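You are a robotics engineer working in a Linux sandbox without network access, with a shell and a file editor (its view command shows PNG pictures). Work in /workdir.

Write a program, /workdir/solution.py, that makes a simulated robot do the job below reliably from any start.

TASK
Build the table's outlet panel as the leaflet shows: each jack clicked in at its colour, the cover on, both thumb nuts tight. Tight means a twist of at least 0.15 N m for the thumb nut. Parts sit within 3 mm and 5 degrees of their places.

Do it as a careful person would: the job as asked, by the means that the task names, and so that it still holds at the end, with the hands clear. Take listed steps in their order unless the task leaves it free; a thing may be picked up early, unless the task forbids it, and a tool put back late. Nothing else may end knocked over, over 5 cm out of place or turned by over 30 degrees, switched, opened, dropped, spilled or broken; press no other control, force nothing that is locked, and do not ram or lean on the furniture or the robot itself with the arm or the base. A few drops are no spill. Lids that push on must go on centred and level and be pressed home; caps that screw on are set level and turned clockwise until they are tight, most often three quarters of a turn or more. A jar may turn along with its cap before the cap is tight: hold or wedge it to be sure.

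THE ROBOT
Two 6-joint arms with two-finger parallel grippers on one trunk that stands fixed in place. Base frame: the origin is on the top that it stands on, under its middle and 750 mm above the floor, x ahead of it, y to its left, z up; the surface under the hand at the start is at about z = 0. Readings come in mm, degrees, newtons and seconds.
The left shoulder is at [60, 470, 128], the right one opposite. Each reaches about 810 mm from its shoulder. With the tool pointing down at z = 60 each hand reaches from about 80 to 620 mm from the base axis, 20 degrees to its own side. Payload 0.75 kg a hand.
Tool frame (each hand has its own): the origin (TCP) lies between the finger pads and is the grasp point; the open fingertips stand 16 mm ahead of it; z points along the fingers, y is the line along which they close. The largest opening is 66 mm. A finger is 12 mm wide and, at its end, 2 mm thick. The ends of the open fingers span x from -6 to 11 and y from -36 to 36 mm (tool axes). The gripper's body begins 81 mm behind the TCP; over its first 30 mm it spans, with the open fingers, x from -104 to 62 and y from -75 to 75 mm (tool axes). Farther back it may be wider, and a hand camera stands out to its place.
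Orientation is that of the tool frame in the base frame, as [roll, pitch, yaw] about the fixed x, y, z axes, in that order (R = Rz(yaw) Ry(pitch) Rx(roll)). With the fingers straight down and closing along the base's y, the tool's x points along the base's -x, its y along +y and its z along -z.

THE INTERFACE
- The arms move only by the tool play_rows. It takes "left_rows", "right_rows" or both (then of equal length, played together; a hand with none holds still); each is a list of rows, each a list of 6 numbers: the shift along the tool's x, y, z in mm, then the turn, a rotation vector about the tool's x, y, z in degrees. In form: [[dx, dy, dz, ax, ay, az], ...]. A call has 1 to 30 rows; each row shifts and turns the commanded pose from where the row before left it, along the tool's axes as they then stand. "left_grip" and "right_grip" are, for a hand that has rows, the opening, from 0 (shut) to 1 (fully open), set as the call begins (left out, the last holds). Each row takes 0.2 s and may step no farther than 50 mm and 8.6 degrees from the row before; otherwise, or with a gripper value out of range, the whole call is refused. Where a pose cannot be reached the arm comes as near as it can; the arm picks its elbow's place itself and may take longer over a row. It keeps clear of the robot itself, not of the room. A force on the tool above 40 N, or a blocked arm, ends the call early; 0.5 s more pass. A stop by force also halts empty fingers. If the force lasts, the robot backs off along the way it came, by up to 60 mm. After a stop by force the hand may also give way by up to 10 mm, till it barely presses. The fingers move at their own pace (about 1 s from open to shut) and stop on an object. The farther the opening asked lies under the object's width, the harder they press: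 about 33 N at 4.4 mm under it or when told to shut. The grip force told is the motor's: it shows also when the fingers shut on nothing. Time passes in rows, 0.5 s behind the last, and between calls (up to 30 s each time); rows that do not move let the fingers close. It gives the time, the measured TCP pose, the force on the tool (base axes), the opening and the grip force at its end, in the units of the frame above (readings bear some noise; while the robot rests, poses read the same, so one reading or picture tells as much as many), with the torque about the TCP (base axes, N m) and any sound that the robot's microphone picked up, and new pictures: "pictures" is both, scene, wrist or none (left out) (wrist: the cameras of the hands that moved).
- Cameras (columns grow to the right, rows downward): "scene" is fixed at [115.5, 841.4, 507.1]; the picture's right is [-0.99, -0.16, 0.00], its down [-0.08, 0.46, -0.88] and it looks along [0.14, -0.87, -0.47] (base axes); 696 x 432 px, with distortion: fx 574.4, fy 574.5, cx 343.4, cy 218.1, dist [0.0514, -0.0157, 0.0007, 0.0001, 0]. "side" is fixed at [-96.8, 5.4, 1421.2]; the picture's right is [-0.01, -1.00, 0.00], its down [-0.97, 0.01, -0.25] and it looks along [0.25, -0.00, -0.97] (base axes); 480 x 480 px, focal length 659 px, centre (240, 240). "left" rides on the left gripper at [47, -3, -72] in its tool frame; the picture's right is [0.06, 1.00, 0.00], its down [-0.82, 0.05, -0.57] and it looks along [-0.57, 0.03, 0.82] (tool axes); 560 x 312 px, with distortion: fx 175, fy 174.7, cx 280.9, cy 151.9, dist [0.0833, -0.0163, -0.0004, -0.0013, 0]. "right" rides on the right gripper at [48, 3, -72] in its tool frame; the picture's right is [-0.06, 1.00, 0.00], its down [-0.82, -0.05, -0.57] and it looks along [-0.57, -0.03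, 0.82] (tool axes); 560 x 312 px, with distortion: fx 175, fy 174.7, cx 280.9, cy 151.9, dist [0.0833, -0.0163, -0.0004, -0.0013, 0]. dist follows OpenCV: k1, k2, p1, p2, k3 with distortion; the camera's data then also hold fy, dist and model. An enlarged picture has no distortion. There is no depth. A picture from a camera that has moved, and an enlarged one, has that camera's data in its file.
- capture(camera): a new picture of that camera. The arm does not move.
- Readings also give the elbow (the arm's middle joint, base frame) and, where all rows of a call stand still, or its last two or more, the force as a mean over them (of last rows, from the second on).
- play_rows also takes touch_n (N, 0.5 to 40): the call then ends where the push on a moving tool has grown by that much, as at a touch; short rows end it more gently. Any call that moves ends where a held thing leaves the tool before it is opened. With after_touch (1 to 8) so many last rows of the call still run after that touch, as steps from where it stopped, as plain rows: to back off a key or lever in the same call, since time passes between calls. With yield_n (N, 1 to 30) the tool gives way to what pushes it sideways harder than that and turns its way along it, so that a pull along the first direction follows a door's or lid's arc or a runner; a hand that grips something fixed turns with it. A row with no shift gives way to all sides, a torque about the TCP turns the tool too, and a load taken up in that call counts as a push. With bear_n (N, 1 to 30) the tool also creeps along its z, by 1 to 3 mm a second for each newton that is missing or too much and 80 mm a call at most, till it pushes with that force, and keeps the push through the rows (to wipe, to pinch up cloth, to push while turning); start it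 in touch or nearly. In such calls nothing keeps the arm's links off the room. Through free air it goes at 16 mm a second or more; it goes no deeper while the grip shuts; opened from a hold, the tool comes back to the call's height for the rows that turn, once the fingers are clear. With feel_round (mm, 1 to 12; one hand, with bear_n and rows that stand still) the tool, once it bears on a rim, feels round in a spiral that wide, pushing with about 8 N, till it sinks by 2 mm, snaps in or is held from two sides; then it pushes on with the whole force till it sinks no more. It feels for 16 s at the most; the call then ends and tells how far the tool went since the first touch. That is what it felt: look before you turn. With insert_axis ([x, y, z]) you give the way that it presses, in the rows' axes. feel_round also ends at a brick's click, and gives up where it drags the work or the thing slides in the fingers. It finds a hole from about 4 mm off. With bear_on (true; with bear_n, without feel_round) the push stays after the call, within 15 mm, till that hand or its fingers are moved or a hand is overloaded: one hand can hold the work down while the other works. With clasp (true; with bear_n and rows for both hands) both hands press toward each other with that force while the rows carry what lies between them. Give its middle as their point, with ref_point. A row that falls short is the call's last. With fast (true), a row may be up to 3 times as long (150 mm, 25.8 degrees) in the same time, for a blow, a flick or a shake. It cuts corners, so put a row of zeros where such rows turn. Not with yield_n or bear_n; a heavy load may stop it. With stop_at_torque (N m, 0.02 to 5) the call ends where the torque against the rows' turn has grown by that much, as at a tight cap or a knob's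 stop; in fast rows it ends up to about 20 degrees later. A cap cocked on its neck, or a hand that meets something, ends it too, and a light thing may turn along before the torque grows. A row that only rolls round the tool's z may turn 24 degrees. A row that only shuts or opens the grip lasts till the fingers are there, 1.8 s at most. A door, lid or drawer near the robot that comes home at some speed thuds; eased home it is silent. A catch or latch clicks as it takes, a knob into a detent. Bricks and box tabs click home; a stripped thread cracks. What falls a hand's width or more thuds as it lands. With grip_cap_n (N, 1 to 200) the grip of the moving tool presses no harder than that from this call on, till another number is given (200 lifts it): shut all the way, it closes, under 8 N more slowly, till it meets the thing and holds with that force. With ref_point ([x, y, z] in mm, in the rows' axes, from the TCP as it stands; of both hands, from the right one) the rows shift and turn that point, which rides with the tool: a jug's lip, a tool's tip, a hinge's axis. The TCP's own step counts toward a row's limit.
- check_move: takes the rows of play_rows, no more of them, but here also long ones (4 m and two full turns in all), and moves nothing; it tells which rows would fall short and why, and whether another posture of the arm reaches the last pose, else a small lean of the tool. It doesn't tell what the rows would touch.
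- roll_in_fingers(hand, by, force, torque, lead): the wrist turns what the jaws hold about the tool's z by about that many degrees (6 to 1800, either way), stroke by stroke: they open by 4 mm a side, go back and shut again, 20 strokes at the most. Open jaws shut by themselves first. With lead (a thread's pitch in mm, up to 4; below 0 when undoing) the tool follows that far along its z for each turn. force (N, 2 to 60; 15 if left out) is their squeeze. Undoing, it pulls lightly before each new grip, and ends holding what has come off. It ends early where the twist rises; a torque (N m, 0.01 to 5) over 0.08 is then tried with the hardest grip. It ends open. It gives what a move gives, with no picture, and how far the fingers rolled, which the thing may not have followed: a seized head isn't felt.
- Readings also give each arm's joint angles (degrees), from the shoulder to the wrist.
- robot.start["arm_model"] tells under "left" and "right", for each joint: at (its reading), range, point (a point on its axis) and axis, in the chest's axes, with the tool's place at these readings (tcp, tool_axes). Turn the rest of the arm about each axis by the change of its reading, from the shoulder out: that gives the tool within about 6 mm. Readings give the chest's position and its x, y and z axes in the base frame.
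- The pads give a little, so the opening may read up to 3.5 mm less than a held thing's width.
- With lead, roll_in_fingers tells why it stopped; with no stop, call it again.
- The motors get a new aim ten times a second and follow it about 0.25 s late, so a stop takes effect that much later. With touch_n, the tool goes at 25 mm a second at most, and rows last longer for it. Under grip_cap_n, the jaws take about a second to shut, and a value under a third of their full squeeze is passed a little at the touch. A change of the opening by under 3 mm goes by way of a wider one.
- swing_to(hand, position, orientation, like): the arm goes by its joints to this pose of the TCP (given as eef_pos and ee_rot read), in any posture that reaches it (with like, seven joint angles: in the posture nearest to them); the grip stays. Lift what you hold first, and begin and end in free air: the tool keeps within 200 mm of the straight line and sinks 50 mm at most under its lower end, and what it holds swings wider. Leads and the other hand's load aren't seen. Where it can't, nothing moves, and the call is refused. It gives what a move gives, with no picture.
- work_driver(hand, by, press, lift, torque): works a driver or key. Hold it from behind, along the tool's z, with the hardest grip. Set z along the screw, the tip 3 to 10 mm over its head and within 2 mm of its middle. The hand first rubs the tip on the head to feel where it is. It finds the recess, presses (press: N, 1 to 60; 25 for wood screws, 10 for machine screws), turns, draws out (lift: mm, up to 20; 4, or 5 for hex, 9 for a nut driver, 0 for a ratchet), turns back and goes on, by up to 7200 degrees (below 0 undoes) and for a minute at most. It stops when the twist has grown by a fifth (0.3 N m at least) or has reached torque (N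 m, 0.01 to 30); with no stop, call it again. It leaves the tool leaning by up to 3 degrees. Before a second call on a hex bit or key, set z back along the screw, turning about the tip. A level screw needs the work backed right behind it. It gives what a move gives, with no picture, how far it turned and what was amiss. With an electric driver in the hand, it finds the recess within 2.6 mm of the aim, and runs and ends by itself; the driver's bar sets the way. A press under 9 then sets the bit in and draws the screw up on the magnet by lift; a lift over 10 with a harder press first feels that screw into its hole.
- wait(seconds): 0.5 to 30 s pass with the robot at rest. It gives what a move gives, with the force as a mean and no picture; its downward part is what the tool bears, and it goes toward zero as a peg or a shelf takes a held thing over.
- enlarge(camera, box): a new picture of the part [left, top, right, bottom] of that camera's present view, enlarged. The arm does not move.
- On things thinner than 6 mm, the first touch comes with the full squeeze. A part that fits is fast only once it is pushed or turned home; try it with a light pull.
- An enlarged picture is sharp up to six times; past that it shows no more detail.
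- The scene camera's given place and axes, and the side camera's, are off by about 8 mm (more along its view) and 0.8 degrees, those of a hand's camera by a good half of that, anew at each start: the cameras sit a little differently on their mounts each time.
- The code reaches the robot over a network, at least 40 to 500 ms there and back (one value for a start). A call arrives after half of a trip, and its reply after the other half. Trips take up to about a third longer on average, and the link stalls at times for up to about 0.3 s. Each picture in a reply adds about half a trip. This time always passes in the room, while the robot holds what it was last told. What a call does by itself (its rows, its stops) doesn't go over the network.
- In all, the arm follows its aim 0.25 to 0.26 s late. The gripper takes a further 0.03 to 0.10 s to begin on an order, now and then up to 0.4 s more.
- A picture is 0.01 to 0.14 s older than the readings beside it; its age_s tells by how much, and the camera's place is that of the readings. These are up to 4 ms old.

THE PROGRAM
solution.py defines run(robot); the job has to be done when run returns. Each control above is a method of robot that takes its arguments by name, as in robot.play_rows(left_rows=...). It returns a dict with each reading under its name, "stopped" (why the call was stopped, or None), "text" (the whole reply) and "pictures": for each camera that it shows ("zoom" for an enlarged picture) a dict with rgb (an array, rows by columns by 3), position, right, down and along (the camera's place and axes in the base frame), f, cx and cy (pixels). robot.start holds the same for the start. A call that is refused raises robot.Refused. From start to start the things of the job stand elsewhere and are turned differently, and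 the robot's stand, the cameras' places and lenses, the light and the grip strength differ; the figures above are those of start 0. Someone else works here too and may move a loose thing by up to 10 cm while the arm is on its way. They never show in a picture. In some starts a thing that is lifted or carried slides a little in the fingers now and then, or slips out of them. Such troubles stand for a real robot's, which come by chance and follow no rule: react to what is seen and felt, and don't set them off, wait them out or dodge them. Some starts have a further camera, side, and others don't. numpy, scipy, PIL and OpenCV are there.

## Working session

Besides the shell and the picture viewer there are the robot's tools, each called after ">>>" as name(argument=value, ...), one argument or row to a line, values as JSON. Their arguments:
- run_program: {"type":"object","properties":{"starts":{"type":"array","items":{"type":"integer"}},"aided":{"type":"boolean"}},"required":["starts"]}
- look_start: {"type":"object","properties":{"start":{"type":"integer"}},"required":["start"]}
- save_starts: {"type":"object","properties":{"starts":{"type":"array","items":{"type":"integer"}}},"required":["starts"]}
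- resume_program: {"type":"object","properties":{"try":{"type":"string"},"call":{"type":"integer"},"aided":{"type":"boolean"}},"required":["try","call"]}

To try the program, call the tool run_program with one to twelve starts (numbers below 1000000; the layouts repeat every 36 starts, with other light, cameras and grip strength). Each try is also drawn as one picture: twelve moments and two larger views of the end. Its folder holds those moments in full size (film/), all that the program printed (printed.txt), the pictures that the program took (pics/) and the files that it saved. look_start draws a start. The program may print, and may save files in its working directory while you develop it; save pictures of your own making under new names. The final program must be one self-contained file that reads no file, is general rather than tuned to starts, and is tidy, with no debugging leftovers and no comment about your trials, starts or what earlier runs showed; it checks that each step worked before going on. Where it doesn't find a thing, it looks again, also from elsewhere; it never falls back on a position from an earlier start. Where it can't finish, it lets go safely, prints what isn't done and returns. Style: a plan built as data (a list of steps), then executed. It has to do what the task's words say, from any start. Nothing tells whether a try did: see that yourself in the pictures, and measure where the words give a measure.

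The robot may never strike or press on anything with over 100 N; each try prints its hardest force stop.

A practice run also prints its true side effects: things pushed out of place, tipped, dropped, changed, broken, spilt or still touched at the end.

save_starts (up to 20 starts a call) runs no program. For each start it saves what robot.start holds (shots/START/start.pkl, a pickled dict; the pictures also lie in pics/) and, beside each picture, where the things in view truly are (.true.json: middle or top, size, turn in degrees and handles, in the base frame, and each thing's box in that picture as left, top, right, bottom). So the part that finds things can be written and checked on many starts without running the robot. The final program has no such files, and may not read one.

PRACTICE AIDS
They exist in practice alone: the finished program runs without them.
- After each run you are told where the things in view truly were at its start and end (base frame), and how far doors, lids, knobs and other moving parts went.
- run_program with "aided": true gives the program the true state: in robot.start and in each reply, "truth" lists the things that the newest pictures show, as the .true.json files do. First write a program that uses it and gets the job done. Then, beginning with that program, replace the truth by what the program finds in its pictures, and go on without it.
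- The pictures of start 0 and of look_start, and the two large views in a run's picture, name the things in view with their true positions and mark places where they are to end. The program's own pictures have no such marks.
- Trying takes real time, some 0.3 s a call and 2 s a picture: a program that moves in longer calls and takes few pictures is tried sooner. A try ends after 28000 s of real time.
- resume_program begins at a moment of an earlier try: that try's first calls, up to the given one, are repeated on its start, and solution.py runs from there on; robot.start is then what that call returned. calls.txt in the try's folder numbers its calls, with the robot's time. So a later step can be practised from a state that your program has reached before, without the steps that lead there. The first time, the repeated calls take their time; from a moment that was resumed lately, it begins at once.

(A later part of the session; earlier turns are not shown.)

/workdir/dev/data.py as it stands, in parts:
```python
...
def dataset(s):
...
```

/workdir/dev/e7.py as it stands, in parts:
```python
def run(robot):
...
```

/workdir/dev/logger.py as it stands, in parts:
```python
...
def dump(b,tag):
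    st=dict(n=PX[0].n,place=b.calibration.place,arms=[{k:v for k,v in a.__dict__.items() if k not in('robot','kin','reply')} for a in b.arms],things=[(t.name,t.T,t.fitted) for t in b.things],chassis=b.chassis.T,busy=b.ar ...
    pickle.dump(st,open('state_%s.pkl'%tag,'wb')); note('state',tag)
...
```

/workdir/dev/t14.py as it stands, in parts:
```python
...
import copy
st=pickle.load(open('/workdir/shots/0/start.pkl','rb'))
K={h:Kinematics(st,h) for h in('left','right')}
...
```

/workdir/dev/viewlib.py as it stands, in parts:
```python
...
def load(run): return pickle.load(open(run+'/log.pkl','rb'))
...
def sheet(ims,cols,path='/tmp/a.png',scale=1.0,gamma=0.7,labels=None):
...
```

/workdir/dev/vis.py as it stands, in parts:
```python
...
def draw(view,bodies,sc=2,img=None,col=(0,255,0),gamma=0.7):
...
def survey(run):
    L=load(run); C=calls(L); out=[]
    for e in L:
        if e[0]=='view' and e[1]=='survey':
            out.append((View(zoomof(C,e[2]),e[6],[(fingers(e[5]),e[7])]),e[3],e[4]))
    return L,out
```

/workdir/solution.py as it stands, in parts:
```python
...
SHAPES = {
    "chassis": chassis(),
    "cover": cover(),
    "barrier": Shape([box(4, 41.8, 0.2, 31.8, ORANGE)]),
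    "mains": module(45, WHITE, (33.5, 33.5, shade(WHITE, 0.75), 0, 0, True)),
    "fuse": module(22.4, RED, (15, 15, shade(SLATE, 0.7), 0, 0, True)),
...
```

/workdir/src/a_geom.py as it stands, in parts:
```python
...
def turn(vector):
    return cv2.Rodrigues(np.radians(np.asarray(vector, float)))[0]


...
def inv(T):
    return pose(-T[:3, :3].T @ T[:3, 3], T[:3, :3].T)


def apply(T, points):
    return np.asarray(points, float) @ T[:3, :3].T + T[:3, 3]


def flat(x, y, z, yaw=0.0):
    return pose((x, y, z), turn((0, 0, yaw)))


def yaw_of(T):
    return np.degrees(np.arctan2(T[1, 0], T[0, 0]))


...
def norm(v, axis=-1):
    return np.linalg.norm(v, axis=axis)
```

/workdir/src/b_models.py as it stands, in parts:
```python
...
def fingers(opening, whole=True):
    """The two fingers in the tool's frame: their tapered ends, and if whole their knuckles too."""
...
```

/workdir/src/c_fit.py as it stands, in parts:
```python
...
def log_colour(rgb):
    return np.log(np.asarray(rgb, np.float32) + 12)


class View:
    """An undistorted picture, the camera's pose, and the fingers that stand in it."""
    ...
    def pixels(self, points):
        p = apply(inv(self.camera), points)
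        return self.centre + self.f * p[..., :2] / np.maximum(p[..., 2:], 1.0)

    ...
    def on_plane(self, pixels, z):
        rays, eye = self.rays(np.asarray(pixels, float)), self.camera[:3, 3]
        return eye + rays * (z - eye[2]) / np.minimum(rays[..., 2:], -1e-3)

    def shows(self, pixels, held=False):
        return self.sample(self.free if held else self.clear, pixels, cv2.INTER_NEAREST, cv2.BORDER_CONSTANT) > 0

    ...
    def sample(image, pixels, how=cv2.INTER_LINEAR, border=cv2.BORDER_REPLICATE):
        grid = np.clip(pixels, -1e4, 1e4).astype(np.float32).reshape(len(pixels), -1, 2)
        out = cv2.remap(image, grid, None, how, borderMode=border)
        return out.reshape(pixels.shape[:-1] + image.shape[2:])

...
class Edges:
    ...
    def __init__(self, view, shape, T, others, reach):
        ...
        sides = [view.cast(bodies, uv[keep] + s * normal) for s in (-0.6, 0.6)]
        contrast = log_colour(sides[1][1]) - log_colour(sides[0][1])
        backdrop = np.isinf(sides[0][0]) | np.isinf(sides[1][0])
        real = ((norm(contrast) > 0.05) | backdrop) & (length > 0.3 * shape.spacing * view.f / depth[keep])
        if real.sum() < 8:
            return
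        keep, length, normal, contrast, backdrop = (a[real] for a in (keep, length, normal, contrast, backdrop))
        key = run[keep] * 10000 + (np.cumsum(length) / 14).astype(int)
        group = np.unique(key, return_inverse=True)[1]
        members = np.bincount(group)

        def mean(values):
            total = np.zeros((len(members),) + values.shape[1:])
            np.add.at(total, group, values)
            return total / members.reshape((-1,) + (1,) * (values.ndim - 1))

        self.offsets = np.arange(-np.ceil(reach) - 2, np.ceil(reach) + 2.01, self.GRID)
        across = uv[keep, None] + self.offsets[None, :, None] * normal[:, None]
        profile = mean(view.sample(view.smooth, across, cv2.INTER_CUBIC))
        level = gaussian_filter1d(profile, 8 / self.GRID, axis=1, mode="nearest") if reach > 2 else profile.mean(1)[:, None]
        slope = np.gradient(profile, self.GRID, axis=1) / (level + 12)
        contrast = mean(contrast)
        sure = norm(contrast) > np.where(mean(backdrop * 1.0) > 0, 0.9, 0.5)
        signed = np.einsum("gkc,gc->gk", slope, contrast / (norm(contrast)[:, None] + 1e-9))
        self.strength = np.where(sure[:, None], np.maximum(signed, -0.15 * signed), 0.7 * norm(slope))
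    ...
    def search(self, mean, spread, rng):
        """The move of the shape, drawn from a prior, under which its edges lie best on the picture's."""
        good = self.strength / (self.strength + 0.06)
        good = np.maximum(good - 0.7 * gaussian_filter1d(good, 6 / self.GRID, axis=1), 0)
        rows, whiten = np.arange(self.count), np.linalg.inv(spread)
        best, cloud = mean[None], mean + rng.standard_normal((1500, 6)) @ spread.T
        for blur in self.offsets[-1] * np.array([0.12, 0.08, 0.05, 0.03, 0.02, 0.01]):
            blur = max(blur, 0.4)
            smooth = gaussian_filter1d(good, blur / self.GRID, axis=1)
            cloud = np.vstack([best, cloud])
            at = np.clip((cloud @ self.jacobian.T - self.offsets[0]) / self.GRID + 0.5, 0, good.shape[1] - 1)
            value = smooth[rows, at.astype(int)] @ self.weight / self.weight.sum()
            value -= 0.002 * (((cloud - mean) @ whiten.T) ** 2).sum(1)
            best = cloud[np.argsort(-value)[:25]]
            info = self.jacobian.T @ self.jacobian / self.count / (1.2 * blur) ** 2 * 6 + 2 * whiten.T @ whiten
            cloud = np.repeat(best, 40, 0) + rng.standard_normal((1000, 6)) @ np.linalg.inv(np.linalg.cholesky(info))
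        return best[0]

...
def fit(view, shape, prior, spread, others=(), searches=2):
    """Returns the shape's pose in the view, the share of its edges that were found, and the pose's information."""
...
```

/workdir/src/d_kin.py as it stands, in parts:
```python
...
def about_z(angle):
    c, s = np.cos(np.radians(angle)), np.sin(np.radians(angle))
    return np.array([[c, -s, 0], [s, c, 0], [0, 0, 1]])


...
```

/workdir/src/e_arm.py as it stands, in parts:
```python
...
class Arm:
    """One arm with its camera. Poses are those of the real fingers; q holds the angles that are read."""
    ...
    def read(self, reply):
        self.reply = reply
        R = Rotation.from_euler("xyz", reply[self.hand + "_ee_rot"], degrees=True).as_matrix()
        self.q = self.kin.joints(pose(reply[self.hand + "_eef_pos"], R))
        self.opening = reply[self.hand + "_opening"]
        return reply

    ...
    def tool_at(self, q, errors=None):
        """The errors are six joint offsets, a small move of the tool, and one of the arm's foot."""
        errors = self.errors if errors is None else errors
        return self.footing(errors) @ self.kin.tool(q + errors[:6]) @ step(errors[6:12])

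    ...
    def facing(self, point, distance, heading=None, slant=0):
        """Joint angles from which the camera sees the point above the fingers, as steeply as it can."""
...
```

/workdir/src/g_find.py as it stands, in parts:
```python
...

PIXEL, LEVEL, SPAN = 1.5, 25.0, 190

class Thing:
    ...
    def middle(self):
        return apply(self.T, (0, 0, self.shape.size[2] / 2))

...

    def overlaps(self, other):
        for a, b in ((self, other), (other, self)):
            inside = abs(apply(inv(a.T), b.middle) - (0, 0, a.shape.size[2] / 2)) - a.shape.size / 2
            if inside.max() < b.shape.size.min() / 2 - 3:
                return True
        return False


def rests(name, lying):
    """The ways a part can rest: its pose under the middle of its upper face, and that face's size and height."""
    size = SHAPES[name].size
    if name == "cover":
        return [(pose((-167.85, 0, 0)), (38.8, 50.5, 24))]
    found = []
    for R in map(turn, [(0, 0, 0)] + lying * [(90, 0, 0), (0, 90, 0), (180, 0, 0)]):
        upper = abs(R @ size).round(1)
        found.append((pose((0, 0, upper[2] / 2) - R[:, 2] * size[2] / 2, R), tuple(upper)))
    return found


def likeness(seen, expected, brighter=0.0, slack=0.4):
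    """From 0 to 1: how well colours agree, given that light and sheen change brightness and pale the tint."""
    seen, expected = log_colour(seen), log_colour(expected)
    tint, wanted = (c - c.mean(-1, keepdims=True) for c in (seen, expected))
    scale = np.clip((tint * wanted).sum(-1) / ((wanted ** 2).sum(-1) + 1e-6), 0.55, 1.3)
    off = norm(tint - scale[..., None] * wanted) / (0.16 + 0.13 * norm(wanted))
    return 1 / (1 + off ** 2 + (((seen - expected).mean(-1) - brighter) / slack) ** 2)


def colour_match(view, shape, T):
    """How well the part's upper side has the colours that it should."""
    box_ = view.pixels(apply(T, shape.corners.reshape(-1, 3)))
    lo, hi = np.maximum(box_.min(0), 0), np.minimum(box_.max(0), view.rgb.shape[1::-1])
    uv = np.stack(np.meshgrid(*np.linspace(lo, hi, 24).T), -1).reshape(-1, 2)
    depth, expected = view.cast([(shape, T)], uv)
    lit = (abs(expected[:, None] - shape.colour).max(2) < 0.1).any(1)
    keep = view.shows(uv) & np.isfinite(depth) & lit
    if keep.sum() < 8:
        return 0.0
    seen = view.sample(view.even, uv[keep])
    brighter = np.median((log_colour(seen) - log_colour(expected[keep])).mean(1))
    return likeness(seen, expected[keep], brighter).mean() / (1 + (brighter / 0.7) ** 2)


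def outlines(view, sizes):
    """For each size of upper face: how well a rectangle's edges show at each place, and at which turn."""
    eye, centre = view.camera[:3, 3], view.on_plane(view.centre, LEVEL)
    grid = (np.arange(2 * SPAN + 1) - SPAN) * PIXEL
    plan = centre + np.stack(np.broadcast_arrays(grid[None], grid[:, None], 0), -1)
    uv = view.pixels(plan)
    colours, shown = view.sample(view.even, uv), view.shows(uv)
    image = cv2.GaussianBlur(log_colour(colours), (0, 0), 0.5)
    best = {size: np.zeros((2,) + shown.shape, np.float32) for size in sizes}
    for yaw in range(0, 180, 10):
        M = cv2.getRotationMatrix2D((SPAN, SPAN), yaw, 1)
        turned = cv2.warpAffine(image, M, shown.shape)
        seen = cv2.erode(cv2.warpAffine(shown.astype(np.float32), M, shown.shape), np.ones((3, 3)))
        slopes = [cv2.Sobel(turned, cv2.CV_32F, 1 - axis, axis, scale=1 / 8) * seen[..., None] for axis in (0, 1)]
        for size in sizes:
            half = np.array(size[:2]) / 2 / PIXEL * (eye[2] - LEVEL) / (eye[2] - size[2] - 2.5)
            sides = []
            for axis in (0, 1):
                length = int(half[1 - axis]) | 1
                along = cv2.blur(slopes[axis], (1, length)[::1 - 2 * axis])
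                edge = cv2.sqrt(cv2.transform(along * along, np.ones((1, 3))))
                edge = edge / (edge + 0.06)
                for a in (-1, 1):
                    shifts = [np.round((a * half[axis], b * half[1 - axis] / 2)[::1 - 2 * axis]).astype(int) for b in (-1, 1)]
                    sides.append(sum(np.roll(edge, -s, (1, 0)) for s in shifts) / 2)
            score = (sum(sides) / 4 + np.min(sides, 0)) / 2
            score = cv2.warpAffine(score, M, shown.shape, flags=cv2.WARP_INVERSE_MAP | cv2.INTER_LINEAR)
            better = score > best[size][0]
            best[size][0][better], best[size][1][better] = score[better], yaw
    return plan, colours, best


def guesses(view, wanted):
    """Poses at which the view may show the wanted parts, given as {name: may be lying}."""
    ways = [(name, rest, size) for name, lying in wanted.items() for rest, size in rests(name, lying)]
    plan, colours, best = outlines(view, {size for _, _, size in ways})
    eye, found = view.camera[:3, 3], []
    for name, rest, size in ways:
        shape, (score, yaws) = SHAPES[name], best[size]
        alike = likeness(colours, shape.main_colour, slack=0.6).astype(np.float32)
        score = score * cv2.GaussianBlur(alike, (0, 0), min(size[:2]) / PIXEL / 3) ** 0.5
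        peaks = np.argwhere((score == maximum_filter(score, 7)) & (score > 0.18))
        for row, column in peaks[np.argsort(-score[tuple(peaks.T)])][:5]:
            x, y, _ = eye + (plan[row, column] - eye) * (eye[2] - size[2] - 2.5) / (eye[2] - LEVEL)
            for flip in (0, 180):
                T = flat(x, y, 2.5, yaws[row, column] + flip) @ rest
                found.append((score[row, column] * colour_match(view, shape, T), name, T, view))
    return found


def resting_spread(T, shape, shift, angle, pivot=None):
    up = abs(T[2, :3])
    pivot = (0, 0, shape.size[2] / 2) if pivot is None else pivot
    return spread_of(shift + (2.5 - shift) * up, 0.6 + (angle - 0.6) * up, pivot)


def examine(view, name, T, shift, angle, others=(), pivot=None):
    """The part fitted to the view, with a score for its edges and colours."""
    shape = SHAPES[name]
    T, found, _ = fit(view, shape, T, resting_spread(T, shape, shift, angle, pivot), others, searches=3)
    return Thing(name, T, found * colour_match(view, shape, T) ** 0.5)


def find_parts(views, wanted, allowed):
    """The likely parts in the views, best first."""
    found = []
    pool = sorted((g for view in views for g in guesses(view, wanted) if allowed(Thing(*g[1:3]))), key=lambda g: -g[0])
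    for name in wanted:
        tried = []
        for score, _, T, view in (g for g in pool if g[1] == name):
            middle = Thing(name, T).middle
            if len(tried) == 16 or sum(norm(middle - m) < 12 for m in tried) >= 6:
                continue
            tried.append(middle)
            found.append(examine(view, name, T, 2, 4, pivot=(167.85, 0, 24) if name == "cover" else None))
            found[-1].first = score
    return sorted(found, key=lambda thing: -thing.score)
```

```bash
cd /workdir/dev; cat > t22.py <<'E'
from data import *
import cProfile,pstats
cv2.setNumThreads(1)
V,ch,tr,G,g=dataset(0)
wanted={n:('jack' in n) for n in SHAPES if n!='chassis'}
cProfile.run("F=find_parts(V[3:6],wanted,lambda t:True)",'/tmp/p')
pstats.Stats('/tmp/p').sort_stats('tottime').print_stats(12)
E
OMP_NUM_THREADS=1 python3 t22.py | tail -20 | cut -c1-150
```

```text
         2814113 function calls (2814103 primitive calls) in 55.240 seconds

   Ordered by: internal time
   List reduced from 297 to 12 due to restriction <12>

   ncalls  tottime  percall  cumtime  percall filename:lineno(function)
    19440   10.700    0.001   10.700    0.001 {method 'at' of 'numpy.ufunc' objects}
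      720    6.930    0.010   11.074    0.015 /workdir/src/c_fit.py:113(search)
     7530    3.810    0.001    5.079    0.001 /workdir/src/b_models.py:75(cast)
     2160    3.600    0.002   30.742    0.014 /workdir/src/c_fit.py:66(__init__)
    97055    3.399    0.000    3.399    0.000 {method 'reduce' of 'numpy.ufunc' objects}
        3    1.557    0.519    6.002    2.001 /workdir/src/g_find.py:62(outlines)
     8586    1.474    0.000    1.474    0.000 {remap}
      972    1.243    0.001    1.243    0.001 {blur}
    47163    1.220    0.000    1.255    0.000 /workdir/src/a_geom.py:40(apply)
      594    1.108    0.002    1.108    0.002 {warpAffine}
     7530    0.912    0.000    7.591    0.001 /workdir/src/c_fit.py:53(cast)
    18333    0.845    0.000    1.908    0.000 /workdir/src/c_fit.py:32(pixels)
```

```bash
cd /workdir && python3 - <<'E'
s=open('/workdir/src/c_fit.py').read()
a=s.index("        group = np.unique(key"); b=s.index("        self.offsets = ")
s=s[:a]+'''        firsts = np.flatnonzero(np.diff(key, prepend=-1))
        members = np.diff(firsts, append=len(key))

        def mean(values):
            return np.add.reduceat(values, firsts) / members.reshape((-1,) + (1,) * (values.ndim - 1))

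'''+s[b:]
s=s.replace('''            at = np.clip((cloud @ self.jacobian.T - self.offsets[0]) / self.GRID + 0.5, 0, good.shape[1] - 1)
            value = smooth[rows, at.astype(int)] @ self.weight / self.weight.sum()
''','''            at = np.float32(cloud / self.GRID) @ np.float32(self.jacobian.T) - np.float32(self.offsets[0] / self.GRID)
            value = cv2.remap(smooth, at, np.tile(rows, (len(at), 1)), cv2.INTER_NEAREST) @ self.weight / self.weight.sum()
''').replace("rows, whiten = np.arange(self.count), np.linalg.inv(spread)","rows, whiten = np.arange(self.count, dtype=np.float32), np.linalg.inv(spread)").replace("smooth = gaussian_filter1d(good, blur / self.GRID, axis=1)","smooth = gaussian_filter1d(good, blur / self.GRID, axis=1, output=np.float32)")
open('/workdir/src/c_fit.py','w').write(s)
s=open('/workdir/src/g_find.py').read()
a=s.index("def outlines"); b=s.index("def guesses")
s=s[:a]+'''def outlines(view, sizes):
    """For each size of upper face: how well a rectangle's edges show at each place, and at which turn."""
    eye, centre = view.camera[:3, 3], view.on_plane(view.centre, LEVEL)
    pixel = norm(centre - eye) / 200
    grid = (np.arange(2 * SPAN + 1) - SPAN) * pixel
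    plan = centre + np.stack(np.broadcast_arrays(grid[None], grid[:, None], 0), -1)
    uv = view.pixels(plan)
    colours, shown = view.sample(view.even, uv), cv2.erode(np.float32(view.shows(uv)), np.ones((3, 3)))
    image = cv2.GaussianBlur(log_colour(colours), (0, 0), 0.5)
    best = {size: np.zeros((2,) + shown.shape, np.float32) for size in sizes}
    for yaw in range(0, 180, 10):
        M = cv2.getRotationMatrix2D((SPAN, SPAN), yaw, 1)
        turned, seen, edges = cv2.warpAffine(image, M, shown.shape), cv2.warpAffine(shown, M, shown.shape), []
        for across in (np.outer(np.ones(5), (-0.1, 0, 0.1)), np.outer((-0.1, 0, 0.1), np.ones(5))):
            edge = cv2.sqrt(cv2.transform(cv2.filter2D(turned, -1, across) ** 2, np.ones((1, 3)))) * seen
            edges.append(edge / (edge + 0.06))
        edges = [np.maximum(edges[axis] - 0.3 * edges[1 - axis], 0) for axis in (0, 1)]
        for size in sizes:
            half = np.array(size[:2]) / 2 / pixel * (eye[2] - LEVEL) / (eye[2] - size[2] - 2.5)
            sides = []
            for axis in (0, 1):
                along = cv2.blur(edges[axis], (1, max(int(2 * half[1 - axis]) - 4, 1) | 1)[::1 - 2 * axis])
                sides += [np.roll(along, sign * round(half[axis]), 1 - axis) for sign in (-1, 1)]
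            score = sum(sides) / 6 + np.minimum(np.minimum(*sides[:2]), np.minimum(*sides[2:])) / 3
            score = cv2.warpAffine(score, M, shown.shape, flags=cv2.WARP_INVERSE_MAP | cv2.INTER_LINEAR)
            np.copyto(best[size][1], yaw, where=score > best[size][0])
            np.maximum(score, best[size][0], out=best[size][0])
    return plan, pixel, colours, best


'''+s[b:]
s=s.replace("PIXEL, LEVEL, SPAN = 1.5, 25.0, 190","LEVEL, SPAN = 25.0, 175").replace("plan, colours, best = outlines","plan, pixel, colours, best = outlines").replace("/ PIXEL / 3","/ pixel / 3").replace("(score > 0.18)","(score > 0.14)")
a=s.index("def find_parts")
s=s[:a]+'''def best_views(views, thing):
    """The views that show the whole thing, the sharpest first."""
    corners = apply(thing.T, thing.shape.corners.reshape(-1, 3))
    shown = [(view.shows(view.pixels(corners)).mean(), view) for view in views]
    shown.sort(key=lambda pair: norm(pair[1].camera[:3, 3] - thing.middle) / (pair[0] + 0.01))
    return [view for share, view in shown if share > (0.3 if thing.name == "cover" else 0.7)]


def find_parts(views, wanted, allowed):
    """The likely parts in the views, best first; wanted is {name: (how many, may be lying)}."""
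    lying = {name: may_lie for name, (_, may_lie) in wanted.items()}
    pool = sorted((guess for view in views for guess in guesses(view, lying)), key=lambda guess: -guess[0])
    found = []
    for name, (count, _) in wanted.items():
        sure, tried = [t for t in found if t.score > 0.72], []
        for score, _, T, view in (guess for guess in pool if guess[1] == name):
            rough = Thing(name, T)
            there = [t for t in tried if t.overlaps(rough)]
            alike = [t for t in there if t.T[:3, 2] @ T[:3, 2] > 0.7 and t.T[:3, 1] @ T[:3, 1] > 0.9]
            if len(tried) > 9 + 3 * count or len(there) > 5 or len(alike) > 1:
                continue
            if not allowed(rough) or any(t.overlaps(rough) for t in sure):
                continue
            tried.append(rough)
            thing = examine(view, name, T, 2, 4, pivot=(167.85, 0, 24) if name == "cover" else None)
            for other in [v for v in best_views(views, thing) if v is not view][:1 if thing.score > 0.4 else 0]:
                again = examine(other, name, thing.T, 2, 2)
                thing = Thing(name, max(thing, again, key=lambda t: t.score).T,
                              0.7 * max(thing.score, again.score) + 0.3 * min(thing.score, again.score))
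            thing.first = score
            found.append(thing)
    chosen = []
    for thing in sorted(found, key=lambda t: -t.score):
        if thing.score > 0.35 and not any(thing.overlaps(t) for t in chosen):
            chosen.append(thing)
    return chosen
'''
open('/workdir/src/g_find.py','w').write(s)
E
cd dev; cat > t21.py <<'E'
from data import *
import sys,time
cv2.setNumThreads(1)
ORDER=['cover','mains','white carrier','black carrier','fuse','video','end block','charger','barrier','nut','red jack','yellow jack','blue jack','green jack','blank']
for s in map(int,sys.argv[1:]):
    V,ch,tr,G,g=dataset(s); t0=time.time()
    wanted={n:(2 if n in('mains','end block','nut') else 1,'jack' in n) for n in ORDER}
    C=Thing('chassis',ch)
    F=find_parts(V,wanted,lambda t:not C.overlaps(t) and 0<t.middle[0]<620)
    pickle.dump([(t.name,t.T,t.score,t.first) for t in F],open('/tmp/F%d.pkl'%s,'wb'))
    out='start %d %.0fs'%(s,time.time()-t0)
    for n in wanted:
        mine=[t for t in F if t.name==n]
        def tag(t):
            d=[(norm((t.middle-Thing(m,T).middle)[:2]),m) for m,T,_ in tr]; d,m=min(d)
            return '%.2f%s%s'%(t.score,'' if t.upright else 'L','*' if d<12 and m==n else '='+m[:5] if d<15 else '(%d,%d)'%tuple(t.middle[:2]))
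        out+=' | %s '%n[:7]+' '.join(tag(t) for t in mine[:wanted[n][0]+1])
    print(out)
E
OMP_NUM_THREADS=1 python3 t21.py 0 3 4 > /tmp/o0 & OMP_NUM_THREADS=1 python3 t21.py 9 11 13 16; wait; cat /tmp/o0
```

```text
start 9 97s | cover 0.84* | mains 0.84* 0.76* | white c 0.83* 0.36(565,-220) | black c 0.85* | fuse 0.90* | video 0.85* 0.43(266,401) | end blo 0.84* | charger 0.74* 0.43=end b | barrier 0.84* 0.67(263,443) | nut 0.65(346,-449) 0.40(327,-369) 0.37(614,-53) | red jac 0.60L* 0.38L(559,-614) | yellow  0.57L(311,-370) 0.37L(310,-385) | blue ja 0.49L* | green j 0.82L(170,-352) 0.39L(244,-363) | blank 0.45(530,-176) 0.40(559,-304)
start 11 81s | cover 0.88* | mains 0.82* 0.78* | white c 0.82* | black c  | fuse 0.81* 0.35(328,1) | video 0.79* 0.41(275,462) | end blo 0.94* 0.83* 0.41(273,376) | charger 0.69* | barrier 0.64(296,498) 0.62* | nut 0.54(407,-266) 0.44(377,-364) | red jac 0.84L* | yellow  0.52* | blue ja 0.57* 0.43L(314,-364) | green j 0.78(195,-175) 0.56L=black | blank 0.86* 0.55(314,-288)
start 13 71s | cover 0.91* | mains 0.83* 0.80* | white c 0.87* 0.36(492,-24) | black c 0.80* | fuse 0.90* | video 0.82* | end blo 0.83* | charger 0.70* | barrier 0.68* 0.57* | nut 0.54(299,-465) 0.54(325,-557) 0.40=yello | red jac 0.56L* | yellow  0.35L(360,443) | blue ja 0.50L(240,-547) 0.39L=blue  | green j 0.83(70,-321) 0.41L(558,-332) | blank 0.76* 0.64(240,-449)
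start 16 78s | cover 0.86* 0.51(196,-356) | mains 0.84* 0.84* 0.48(571,202) | white c  | black c 0.73* | fuse 0.91* | video 0.82* 0.46(281,460) | end blo 0.84* 0.83* | charger 0.87* | barrier 0.69* 0.67(273,494) | nut 0.53(444,-385) 0.46(510,-358) | red jac 0.83* 0.38L(245,-366) | yellow  0.79* 0.38L(504,-347) | blue ja 0.49L(372,-406) 0.45L(374,-446) | green j 0.45L(373,-364) | blank 0.89* 0.38(93,-636)
start 0 97s | cover 0.87* | mains 0.79* 0.73* | white c 0.82* | black c 0.78* | fuse 0.72* | video 0.84* | end blo 0.90* 0.89* | charger 0.75* | barrier 0.57* 0.56(273,500) | nut 0.62(423,-269) 0.51(384,-368) | red jac 0.59L* | yellow  0.53* | blue ja 0.78* 0.45L(226,-400) | green j 0.77(202,-318) | blank 0.78* 0.35(436,-646)
start 3 85s | cover 0.85* 0.60(317,-406) | mains 0.80* 0.73* 0.44(612,-187) | white c 0.83* | black c  | fuse 0.88* 0.40(350,53) | video 0.79* 0.37(313,409) | end blo 0.93* 0.87* | charger 0.83* | barrier 0.83* 0.54(309,454) | nut 0.62(374,-548) 0.60(447,-380) | red jac 0.86* 0.36L(123,-300) | yellow  0.84* | blue ja 0.47* 0.42L(470,239) | green j 0.76(369,-360) 0.45L(474,263) | blank 0.37(148,-691) 0.36(251,-624)
start 4 71s | cover 0.87* 0.38(85,-388) | mains 0.81* 0.75* 0.46(599,-239) | white c 0.81* | black c 0.42* | fuse 0.88* | video 0.88* 0.42(271,402) | end blo 0.90* 0.83* | charger 0.74* 0.41(262,194) | barrier 0.83* 0.68(239,442) | nut 0.58(346,-304) | red jac 0.67* 0.39L(294,-606) | yellow  0.53* 0.48L(355,-405) | blue ja 0.81* 0.44L(259,-558) | green j 0.75(320,-348) 0.42L(421,346) | blank 0.89* 0.38(426,-653)
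```

```bash
cd /workdir/dev; cat > t22.py <<'E'
from data import *
import cProfile,pstats
cv2.setNumThreads(1)
V,ch,tr,G,g=dataset(0)
ORDER=['cover','mains','white carrier','black carrier','fuse','video','end block','charger','barrier','nut','red jack','yellow jack','blue jack','green jack','blank']
wanted={n:(2 if n in('mains','end block','nut') else 1,'jack' in n) for n in ORDER}
cProfile.run("F=find_parts(V,wanted,lambda t:True)",'/tmp/p')
pstats.Stats('/tmp/p').sort_stats('cumtime').print_stats(22)
E
OMP_NUM_THREADS=1 python3 t22.py | tail -26 | cut -c1-130 &
cat > t23.py <<'E'
from data import *
import sys
ims=[];labs=[]
for s,n,k in [(11,'black carrier',0),(3,'black carrier',0),(4,'black carrier',0),(16,'white carrier',0),(9,'blank',0),(3,'blank',0),(9,'end block',0),(9,'end block',1),(13,'end block',0),(13,'end block',1),(9,'red jack',0),(9,'blue jack',0),(13,'red jack',0),(13,'yellow jack',0),(13,'blue jack',0),(16,'blue jack',0),(0,'red jack',0),(0,'yellow jack',0),(4,'yellow jack',0),(3,'blue jack',0),(0,'barrier',0)]:
    V,ch,tr,G,g=dataset(s) if not labs or labs[-1][0]!=s else (V,ch,tr,G,g)
    ts=[Thing(m,T) for m,T,_ in tr if m==n]
    if len(ts)<=k: print('no',s,n); continue
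    t=ts[k]; vs=best_views(V,t)
    if not vs: print('unseen',s,n,t.middle); continue
    v=vs[0]; e=examine(v,n,t.T,3,2); u=v.pixels(t.middle).astype(int)
    P=np.pad(np.clip(v.even,0,255).astype(np.uint8),((50,50),(50,50),(0,0)))
    ims.append(P[u[1]:u[1]+100,u[0]:u[0]+100]); labs.append((s,'%s %.2f c%.2f n%d'%(n[:7],e.score,colour_match(v,t.shape,e.T),len(vs))))
sheet(ims,7,scale=2,gamma=.9,labels=['%d %s'%l for l in labs])
E
OMP_NUM_THREADS=1 python3 t23.py; wait
```

```text
unseen 3 black carrier [459.52 250.5   23.26]
unseen 3 blank [277.52 305.5   23.25]

   ncalls  tottime  percall  cumtime  percall filename:lineno(function)
        1    0.000    0.000   87.788   87.788 {built-in method builtins.exec}
        1    0.003    0.003   87.788   87.788 <string>:1(<module>)
        1    0.151    0.151   87.785   87.785 /workdir/src/g_find.py:131(find_parts)
      932    0.007    0.000   46.469    0.050 {built-in method builtins.sorted}
     5941    0.012    0.000   46.461    0.008 /workdir/src/g_find.py:134(<genexpr>)
       22    0.476    0.022   46.449    2.111 /workdir/src/g_find.py:92(guesses)
      310    0.015    0.000   30.896    0.100 /workdir/src/g_find.py:116(examine)
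      310    0.401    0.001   30.018    0.097 /workdir/src/c_fit.py:146(fit)
     2790    3.615    0.001   20.619    0.007 /workdir/src/c_fit.py:66(__init__)
       22    4.128    0.188   18.361    0.835 /workdir/src/g_find.py:62(outlines)
     6844    3.735    0.001   14.010    0.002 /workdir/src/g_find.py:38(likeness)
     6250    1.225    0.000   12.812    0.002 /workdir/src/g_find.py:47(colour_match)
   553386   11.569    0.000   11.569    0.000 {method 'reduce' of 'numpy.ufunc' objects}
    14620    1.325    0.000   11.153    0.001 /workdir/src/c_fit.py:53(cast)
    82119    1.979    0.000    9.554    0.000 /workdir/src/g_find.py:18(overlaps)
      930    3.512    0.004    7.612    0.008 /workdir/src/c_fit.py:111(search)
    14620    5.627    0.000    7.524    0.001 /workdir/src/b_models.py:75(cast)
     4356    6.607    0.002    6.607    0.002 {warpAffine}
    39402    0.083    0.000    5.058    0.000 {method 'mean' of 'numpy.ndarray' objects}
   216117    2.317    0.000    4.522    0.000 /workdir/src/a_geom.py:36(inv)
   407566    3.659    0.000    4.036    0.000 /workdir/src/a_geom.py:40(apply)
```

View /tmp/a.png

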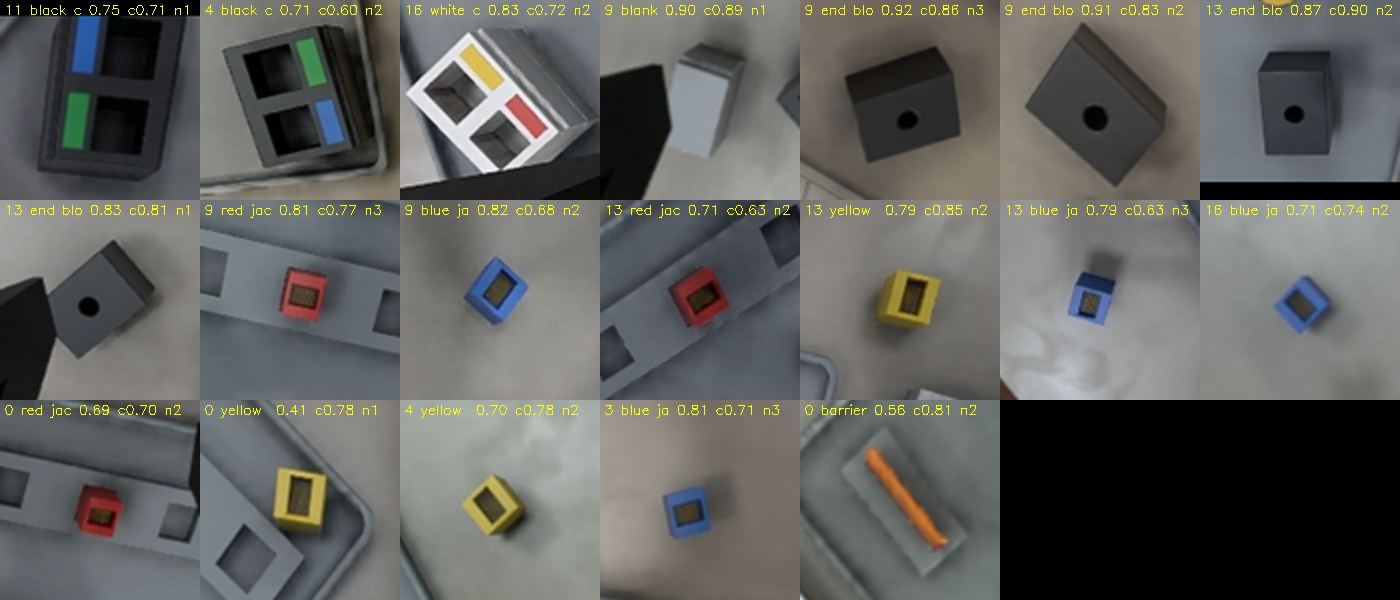

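```bash
cd /workdir && python3 - <<'E'
s=open('/workdir/src/g_find.py').read()
a=s.index("    def overlaps"); b=s.index("def rests")
s=s[:a]+'''    def overlaps(self, other):
        if norm(self.T[:3, 3] - other.T[:3, 3]) > (norm(self.shape.size) + norm(other.shape.size)) / 2:
            return False
        for a, b in ((self, other), (other, self)):
            inside = abs(apply(inv(a.T), b.middle) - (0, 0, a.shape.size[2] / 2)) - a.shape.size / 2
            if inside.max() < b.shape.size.min() / 2 - 3:
                return True
        return False


'''+s[b:]
a=s.index("def likeness"); b=s.index("def colour_match")
s=s[:a]+'''def tones(colours):
    """Brightness, and tint in two components."""
    r, g, b = np.moveaxis(log_colour(colours), -1, 0)
    return (r + g + b) / 3, (r - g) / 2 ** 0.5, (r + g - 2 * b) / 6 ** 0.5


def likeness(seen, expected, brighter=0.0, slack=0.4):
    """From 0 to 1: how well two tones agree, given that light and sheen change brightness and pale the tint."""
    (light, a, b), (light0, a0, b0) = seen, expected
    scale = np.clip((a * a0 + b * b0) / (a0 ** 2 + b0 ** 2 + 1e-6), 0.55, 1.3)
    off = ((a - scale * a0) ** 2 + (b - scale * b0) ** 2) / (0.16 + 0.13 * np.hypot(a0, b0)) ** 2
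    return 1 / (1 + off + ((light - light0 - brighter) / slack) ** 2)


'''+s[b:]
s=s.replace('''    seen = view.sample(view.even, uv[keep])
    brighter = np.median((log_colour(seen) - log_colour(expected[keep])).mean(1))
    return likeness(seen, expected[keep], brighter).mean() / (1 + (brighter / 0.7) ** 2)''','''    seen, expected = tones(view.sample(view.even, uv[keep])), tones(expected[keep])
    brighter = np.median(seen[0] - expected[0])
    return likeness(seen, expected, brighter).mean() / (1 + (brighter / 0.7) ** 2)''')
s=s.replace("    return plan, pixel, colours, best","    return plan, pixel, tones(colours), best")
a=s.index("def guesses"); b=s.index("def resting_spread")
s=s[:a]+'''def guesses(view, lying):
    """(score, name, rest, place, view) where the view may show a part; lying tells for each name if it may lie."""
    ways = [(name, rest, size) for name in lying for rest, size in rests(name, lying[name])]
    plan, pixel, colours, best = outlines(view, {size for _, _, size in ways})
    eye, found = view.camera[:3, 3], []
    alike = {name: np.float32(likeness(colours, tones(SHAPES[name].main_colour), slack=0.6)) for name in lying}
    for name, rest, size in ways:
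        score, yaws = best[size]
        score = score * cv2.blur(alike[name], (int(min(size[:2]) / pixel) | 1,) * 2) ** 0.7
        peaks = np.argwhere((score == cv2.dilate(score, np.ones((9, 9)))) & (score > 0.1))
        for row, column in peaks[np.argsort(-score[tuple(peaks.T)])][:6]:
            x, y, _ = eye + (plan[row, column] - eye) * (eye[2] - size[2] - 2.5) / (eye[2] - LEVEL)
            found.append((score[row, column], name, rest, flat(x, y, 2.5, yaws[row, column]), view))
    return found


'''+s[b:]
s=s.replace("others, searches=3)","others)")
a=s.index("def find_parts")
s=s[:a]+'''def confirm(views, view, name, T):
    """The part fitted to a view, scored by that view and by the best of the others."""
    thing = examine(view, name, T, 2.5, 5, pivot=(167.85, 0, 24) if name == "cover" else None)
    for other in [v for v in best_views(views, thing) if v is not view][:1 if thing.score > 0.4 else 0]:
        worse, thing = sorted((thing, examine(other, name, thing.T, 2, 2)), key=lambda t: t.score)
        thing.score += 0.3 * (worse.score - thing.score)
    return thing


def find_parts(views, wanted, allowed):
    """The likely parts in the views, best first; wanted is {name: (how many, may be lying)}."""
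    lying = {name: may_lie for name, (_, may_lie) in wanted.items()}
    pool = sorted((guess for view in views for guess in guesses(view, lying)), key=lambda guess: -guess[0])
    found = []
    for name, (count, may_lie) in wanted.items():
        shape, options = SHAPES[name], []
        sure = [t for t in found if t.score > 0.7]
        for score, _, rest, place, view in (guess for guess in pool if guess[1] == name):
            rough = Thing(name, place @ rest)
            if len(options) < (200 if may_lie else 100) and allowed(rough) and not any(t.overlaps(rough) for t in sure):
                for T in (place @ flat(0, 0, 0, a) @ rest for a in (0, 90, 180, 270)):
                    options.append((Thing(name, T, score * colour_match(view, shape, T) ** 2), view))
        tried, good = [], 0
        for rough, view in sorted(options, key=lambda option: -option[0].score):
            there = [t for t in tried if t.overlaps(rough) and t.upright == rough.upright]
            if len(there) >= (1 if any(t.score > 0.78 for t in there) else 3):
                continue
            if len(tried) >= 4 * count + 6 + 4 * may_lie or (good >= count and not any(t.overlaps(rough) for t in tried)):
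                continue
            tried.append(confirm(views, view, name, rough.T))
            good += tried[-1].score > 0.78 and not there
        found += tried
    chosen = []
    for thing in sorted(found, key=lambda t: -t.score):
        if thing.score > 0.35 and not any(thing.overlaps(t) for t in chosen):
            chosen.append(thing)
    return chosen
'''
open('/workdir/src/g_find.py','w').write(s)
E
cd dev; sed -i 's/,t.first)/,0)/' t21.py
OMP_NUM_THREADS=1 python3 t21.py 0 3 4 > /tmp/o0 & OMP_NUM_THREADS=1 python3 t21.py 9 11 13 16; wait; cat /tmp/o0
```

```text
start 9 41s | cover 0.84* | mains 0.84* 0.76* 0.52(569,-223) | white c 0.83* | black c 0.85* | fuse 0.90* | video 0.85* | end blo 0.83* 0.39(619,-182) | charger 0.74* 0.43=end b | barrier 0.82* | nut 0.60(348,-449) | red jac 0.77* 0.39L(479,-632) | yellow  0.48L(322,-364) 0.43L(602,-59) | blue ja 0.81* 0.49L(375,-539) | green j 0.80L(170,-352) 0.49L(247,-365) | blank 0.50(530,-176) 0.44(298,41)
start 11 38s | cover 0.88* | mains 0.82* 0.78* 0.38(577,-106) | white c 0.82* | black c  | fuse 0.81* | video 0.78* | end blo 0.83* 0.81* | charger 0.56* | barrier 0.67* 0.64(269,497) | nut 0.53(409,-267) 0.43(377,-364) 0.35(218,-252) | red jac 0.82L* | yellow  0.76* | blue ja 0.58* 0.43L(314,-364) | green j 0.78(195,-175) 0.56L=black | blank 0.85*
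start 13 31s | cover 0.91* | mains 0.83* 0.82* | white c 0.87* | black c 0.81* | fuse 0.89* | video 0.82* | end blo 0.91* 0.83* 0.39(614,-165) | charger  | barrier 0.68* 0.49(257,344) | nut 0.56(298,-465) 0.53(325,-557) | red jac 0.60L* | yellow  0.78* | blue ja 0.80* 0.39L(254,-620) | green j 0.84(70,-321) | blank 0.76* 0.36(566,-265)
start 16 33s | cover 0.86* 0.52(197,-356) | mains 0.84* 0.83* | white c  | black c  | fuse 0.91* | video 0.81* | end blo 0.86* 0.83* 0.45(440,391) | charger 0.87* | barrier 0.68(273,494) 0.62* | nut 0.53(444,-385) 0.47(510,-358) | red jac 0.85* 0.46L(245,-365) | yellow  0.76* 0.44L(497,-346) | blue ja 0.78* 0.49L(372,-406) | green j 0.75(369,-362) 0.45L(428,362) | blank 0.84*
start 0 40s | cover 0.87* | mains 0.80* 0.73* | white c 0.82* | black c 0.78* | fuse 0.72* | video 0.83* | end blo 0.90* 0.84* | charger 0.75* | barrier 0.59* 0.56(273,500) | nut 0.58(424,-269) 0.53(384,-368) | red jac 0.80* | yellow  0.62* | blue ja 0.78* 0.49L(226,-399) | green j 0.77(202,-318) 0.38L(619,145) | blank 0.79*
start 3 37s | cover 0.84* 0.61(317,-407) | mains 0.81* 0.73* 0.40(606,-200) | white c 0.83* | black c  | fuse 0.87* | video 0.79* | end blo 0.93* 0.88* | charger 0.84* | barrier 0.83* | nut 0.58(375,-545) 0.56(448,-380) | red jac 0.84* | yellow  0.83* | blue ja 0.80* 0.36L(222,-415) | green j 0.74(369,-360) 0.45L(474,263) | blank 0.39(246,-624) 0.36(138,-689)
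start 4 34s | cover 0.87* 0.39(409,24) | mains 0.81* 0.75* | white c 0.81* | black c 0.74* | fuse 0.88* | video 0.86* | end blo 0.90* 0.83* | charger 0.76* 0.41(262,195) | barrier 0.83* 0.49(266,445) | nut 0.53(342,-300) 0.47(367,-405) | red jac 0.67* | yellow  0.86* | blue ja 0.81* 0.44L(259,-558) | green j 0.75(322,-347) 0.48L(259,-364) | blank 0.89*
```

```bash
cd /workdir/dev; cat > t24.py <<'E'
from data import *
ims=[];labs=[]
for s,n in [(9,'end block'),(9,'blank'),(9,'yellow jack'),(11,'black carrier'),(13,'charger'),(16,'white carrier'),(16,'black carrier')]:
    V,ch,tr,G,g=dataset(s)
    for m,T,tilt in tr:
        if m!=n: continue
        t=Thing(m,T); print(s,n,t.middle,tilt,'yaw',round(yaw_of(T)))
        for v in V:
            sh=v.shows(v.pixels(apply(T,t.shape.corners.reshape(-1,3)))).mean()
            if sh<.5: continue
            gs=sorted(guesses(v,{n:False}),key=lambda g:-g[0])
            print('    shown %.1f dist %.0f'%(sh,norm(v.camera[:3,3]-t.middle)),[(k,round(float(g[0]),2),round(norm((g[3]-T)[:2,3])),round(yaw_of(g[3]))) for k,g in enumerate(gs) if norm((g[3]-T)[:2,3])<20],'top %.2f'%(gs[0][0] if gs else 0))
            u=v.pixels(t.middle).astype(int); P=np.pad(np.clip(v.even,0,255).astype(np.uint8),((70,70),(70,70),(0,0)))
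            ims.append(P[max(u[1],0):u[1]+140,max(u[0],0):u[0]+140]); labs.append('%d %s'%(s,n))
sheet(ims,8,scale=1.2,gamma=.9,labels=labs)
E
OMP_NUM_THREADS=1 python3 t24.py
```

```text
9 end block [  49.35 -351.3    16.01] 0 yaw -48
    shown 1.0 dist 318 [(0, 0.46, 12, 0)] top 0.46
9 end block [ 246.35 -532.3    16.01] 0 yaw -25
    shown 1.0 dist 311 [(0, 0.57, 5, 150), (1, 0.42, 16, 160)] top 0.57
    shown 1.0 dist 327 [(0, 0.49, 3, 160), (4, 0.37, 16, 170)] top 0.49
9 blank [ 68.35 206.7   18.25] 0 yaw -176
    shown 0.9 dist 326 [(3, 0.34, 6, 0)] top 0.53
9 yellow jack [  54.35 -197.3    13.01] 0 yaw -176
11 black carrier [306.44 295.8   23.26] 0 yaw -47
    shown 0.8 dist 312 [(2, 0.42, 16, 50)] top 0.55
13 charger [110.61 194.8   18.26] 0 yaw 30
    shown 1.0 dist 328 [(0, 0.49, 6, 30)] top 0.49
    shown 0.5 dist 316 [(2, 0.37, 19, 120)] top 0.40
    shown 0.8 dist 375 [(2, 0.42, 6, 30), (3, 0.39, 15, 20)] top 0.53
16 white carrier [428.3  239.79  23.26] 0 yaw -150
    shown 0.7 dist 322 [(1, 0.29, 18, 130)] top 0.59
    shown 0.9 dist 340 [(0, 0.3, 17, 40), (2, 0.28, 3, 30), (3, 0.27, 10, 90)] top 0.30
16 black carrier [415.3  375.79  23.26] 0 yaw 6
    shown 0.9 dist 355 [] top 0.55
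    shown 1.0 dist 298 [(0, 0.48, 15, 0)] top 0.48
```

View /tmp/a.png

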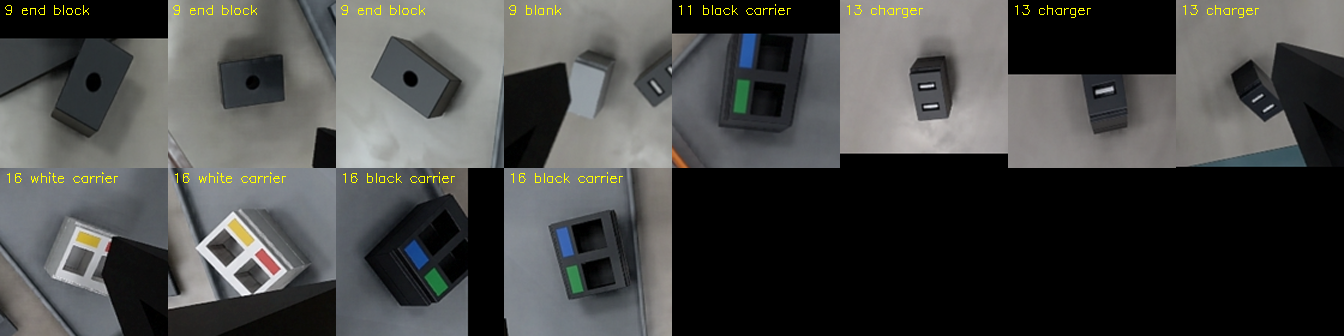

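```bash
cd /workdir/dev; cat > t25.py <<'E'
from data import *
ims=[];labs=[]
for s in (0,3,4,9,11,13,16):
    V,ch,tr,G,g=dataset(s); F=pickle.load(open('/tmp/F%d.pkl'%s,'rb'))
    for n,T,sc,_ in [f for f in F if f[0]=='nut'][:1]+[f for f in F if f[0]=='barrier' and f[1][1,3]<400][:1]:
        t=Thing(n,T); v=best_views(V,t)[0]; T,f,_=fit(v,t.shape,T,resting_spread(T,t.shape,2,2)); u=(v.pixels(t.middle)*4).astype(int)
        for im in (draw(v,[(t.shape,T)],sc=4,gamma=.8),):
            P=np.pad(im,((100,100),(100,100),(0,0))); ims.append(P[u[1]:u[1]+200,u[0]:u[0]+200]); labs.append('%d f%.2f c%.2f'%(s,f,colour_match(v,t.shape,T)))
sheet(ims[::2]+ims[1::2],7,gamma=1,labels=labs[::2]+labs[1::2])
E
OMP_NUM_THREADS=1 python3 t25.py
cat > t26.py <<'E'
from data import *
class R: start=pickle.load(open('/workdir/shots/0/start.pkl','rb'))
arms=[Arm(R,h) for h in('left','right')]
v0=survey('/workdir/runs/010_start0')[1][0][0]
G=np.array([(x,y,0) for x in range(30,581,15) for y in range(-640,500,15)],float)
G=G[(norm(G[:,:2])>75)&(norm(G[:,:2]-(60,470))>110)&(norm(G[:,:2]-(60,-470))>110)]
B=np.array([(x,y,z) for x,y in((28,0),(-28,0),(0,28),(0,-28),(20,20),(-20,20),(20,-20),(-20,-20)) for z in(5,40)])
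def cover(a,r,az,d=300):
    s=1 if a.hand=='left' else -1
    q=a.facing(np.r_[a.kin.shoulder[:2]+about_z(az*s)[:2,0]*r,20],d)
    if q is None: return np.zeros(len(G),int)
    T=a.tool_at(q); v=View(v0.picture,T@a.mount,[(fingers(66),T)])
    return v.shows(v.pixels(G[:,None]+B)).all(1)*1
def report(L,Rr,d):
    c=sum(cover(arms[0],*p,d) for p in L)+sum(cover(arms[1],*p,d) for p in Rr)
    print(len(L)+len(Rr),'none %.3f one %.3f mean %.1f'%((c==0).mean(),(c==1).mean(),c.mean()),G[c==0][::max(1,(c==0).sum()//8),:2].tolist())
old=[(170,-15),(170,-70),(360,-75),(360,-45),(360,-10),(540,-10),(540,-33),(550,-55),(540,-77)]
report(old,old+[(170,80),(170,30),(360,20),(540,15)],300)
for d in (300,340):
    L=[(r,a) for r,az in ((160,(-10,-50,-90)),(290,(-88,-60,-32,-4)),(420,(-8,-31,-54,-77)),(550,(-72,-52,-32,-12))) for a in az]
    report(L,L+[(160,70),(160,30),(290,24),(420,15),(550,8)],d)
    L=[(r,a) for r,az in ((170,(-20,-80)),(300,(-83,-48,-13)),(430,(-8,-33,-58,-80)),(560,(-66,-43,-20))) for a in az]
    report(L,L+[(170,80),(170,30),(300,22),(430,17),(560,3)],d)
E
OMP_NUM_THREADS=1 python3 t26.py
```

```text
22 none 0.163 one 0.419 mean 1.3 [[30.0, -580.0], [75.0, -355.0], [165.0, -415.0], [270.0, 320.0], [330.0, -520.0], [360.0, 80.0], [480.0, -520.0], [525.0, -535.0], [570.0, -25.0]]
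35 none 0.036 one 0.157 mean 2.2 [[30.0, -580.0], [180.0, 140.0], [390.0, -370.0], [405.0, 380.0], [435.0, 170.0], [525.0, -340.0], [540.0, -520.0], [555.0, -490.0], [570.0, -25.0]]
29 none 0.047 one 0.342 mean 1.8 [[30.0, -580.0], [45.0, -355.0], [135.0, -370.0], [195.0, -130.0], [300.0, -520.0], [390.0, -310.0], [435.0, 140.0], [525.0, 320.0], [570.0, 485.0]]
35 none 0.000 one 0.056 mean 3.0 [[525.0, 320.0]]
29 none 0.003 one 0.171 mean 2.5 [[30.0, 95.0], [120.0, -565.0], [135.0, -385.0], [210.0, 140.0], [225.0, -145.0], [225.0, 140.0], [300.0, -505.0], [420.0, -505.0], [525.0, -310.0]]
```

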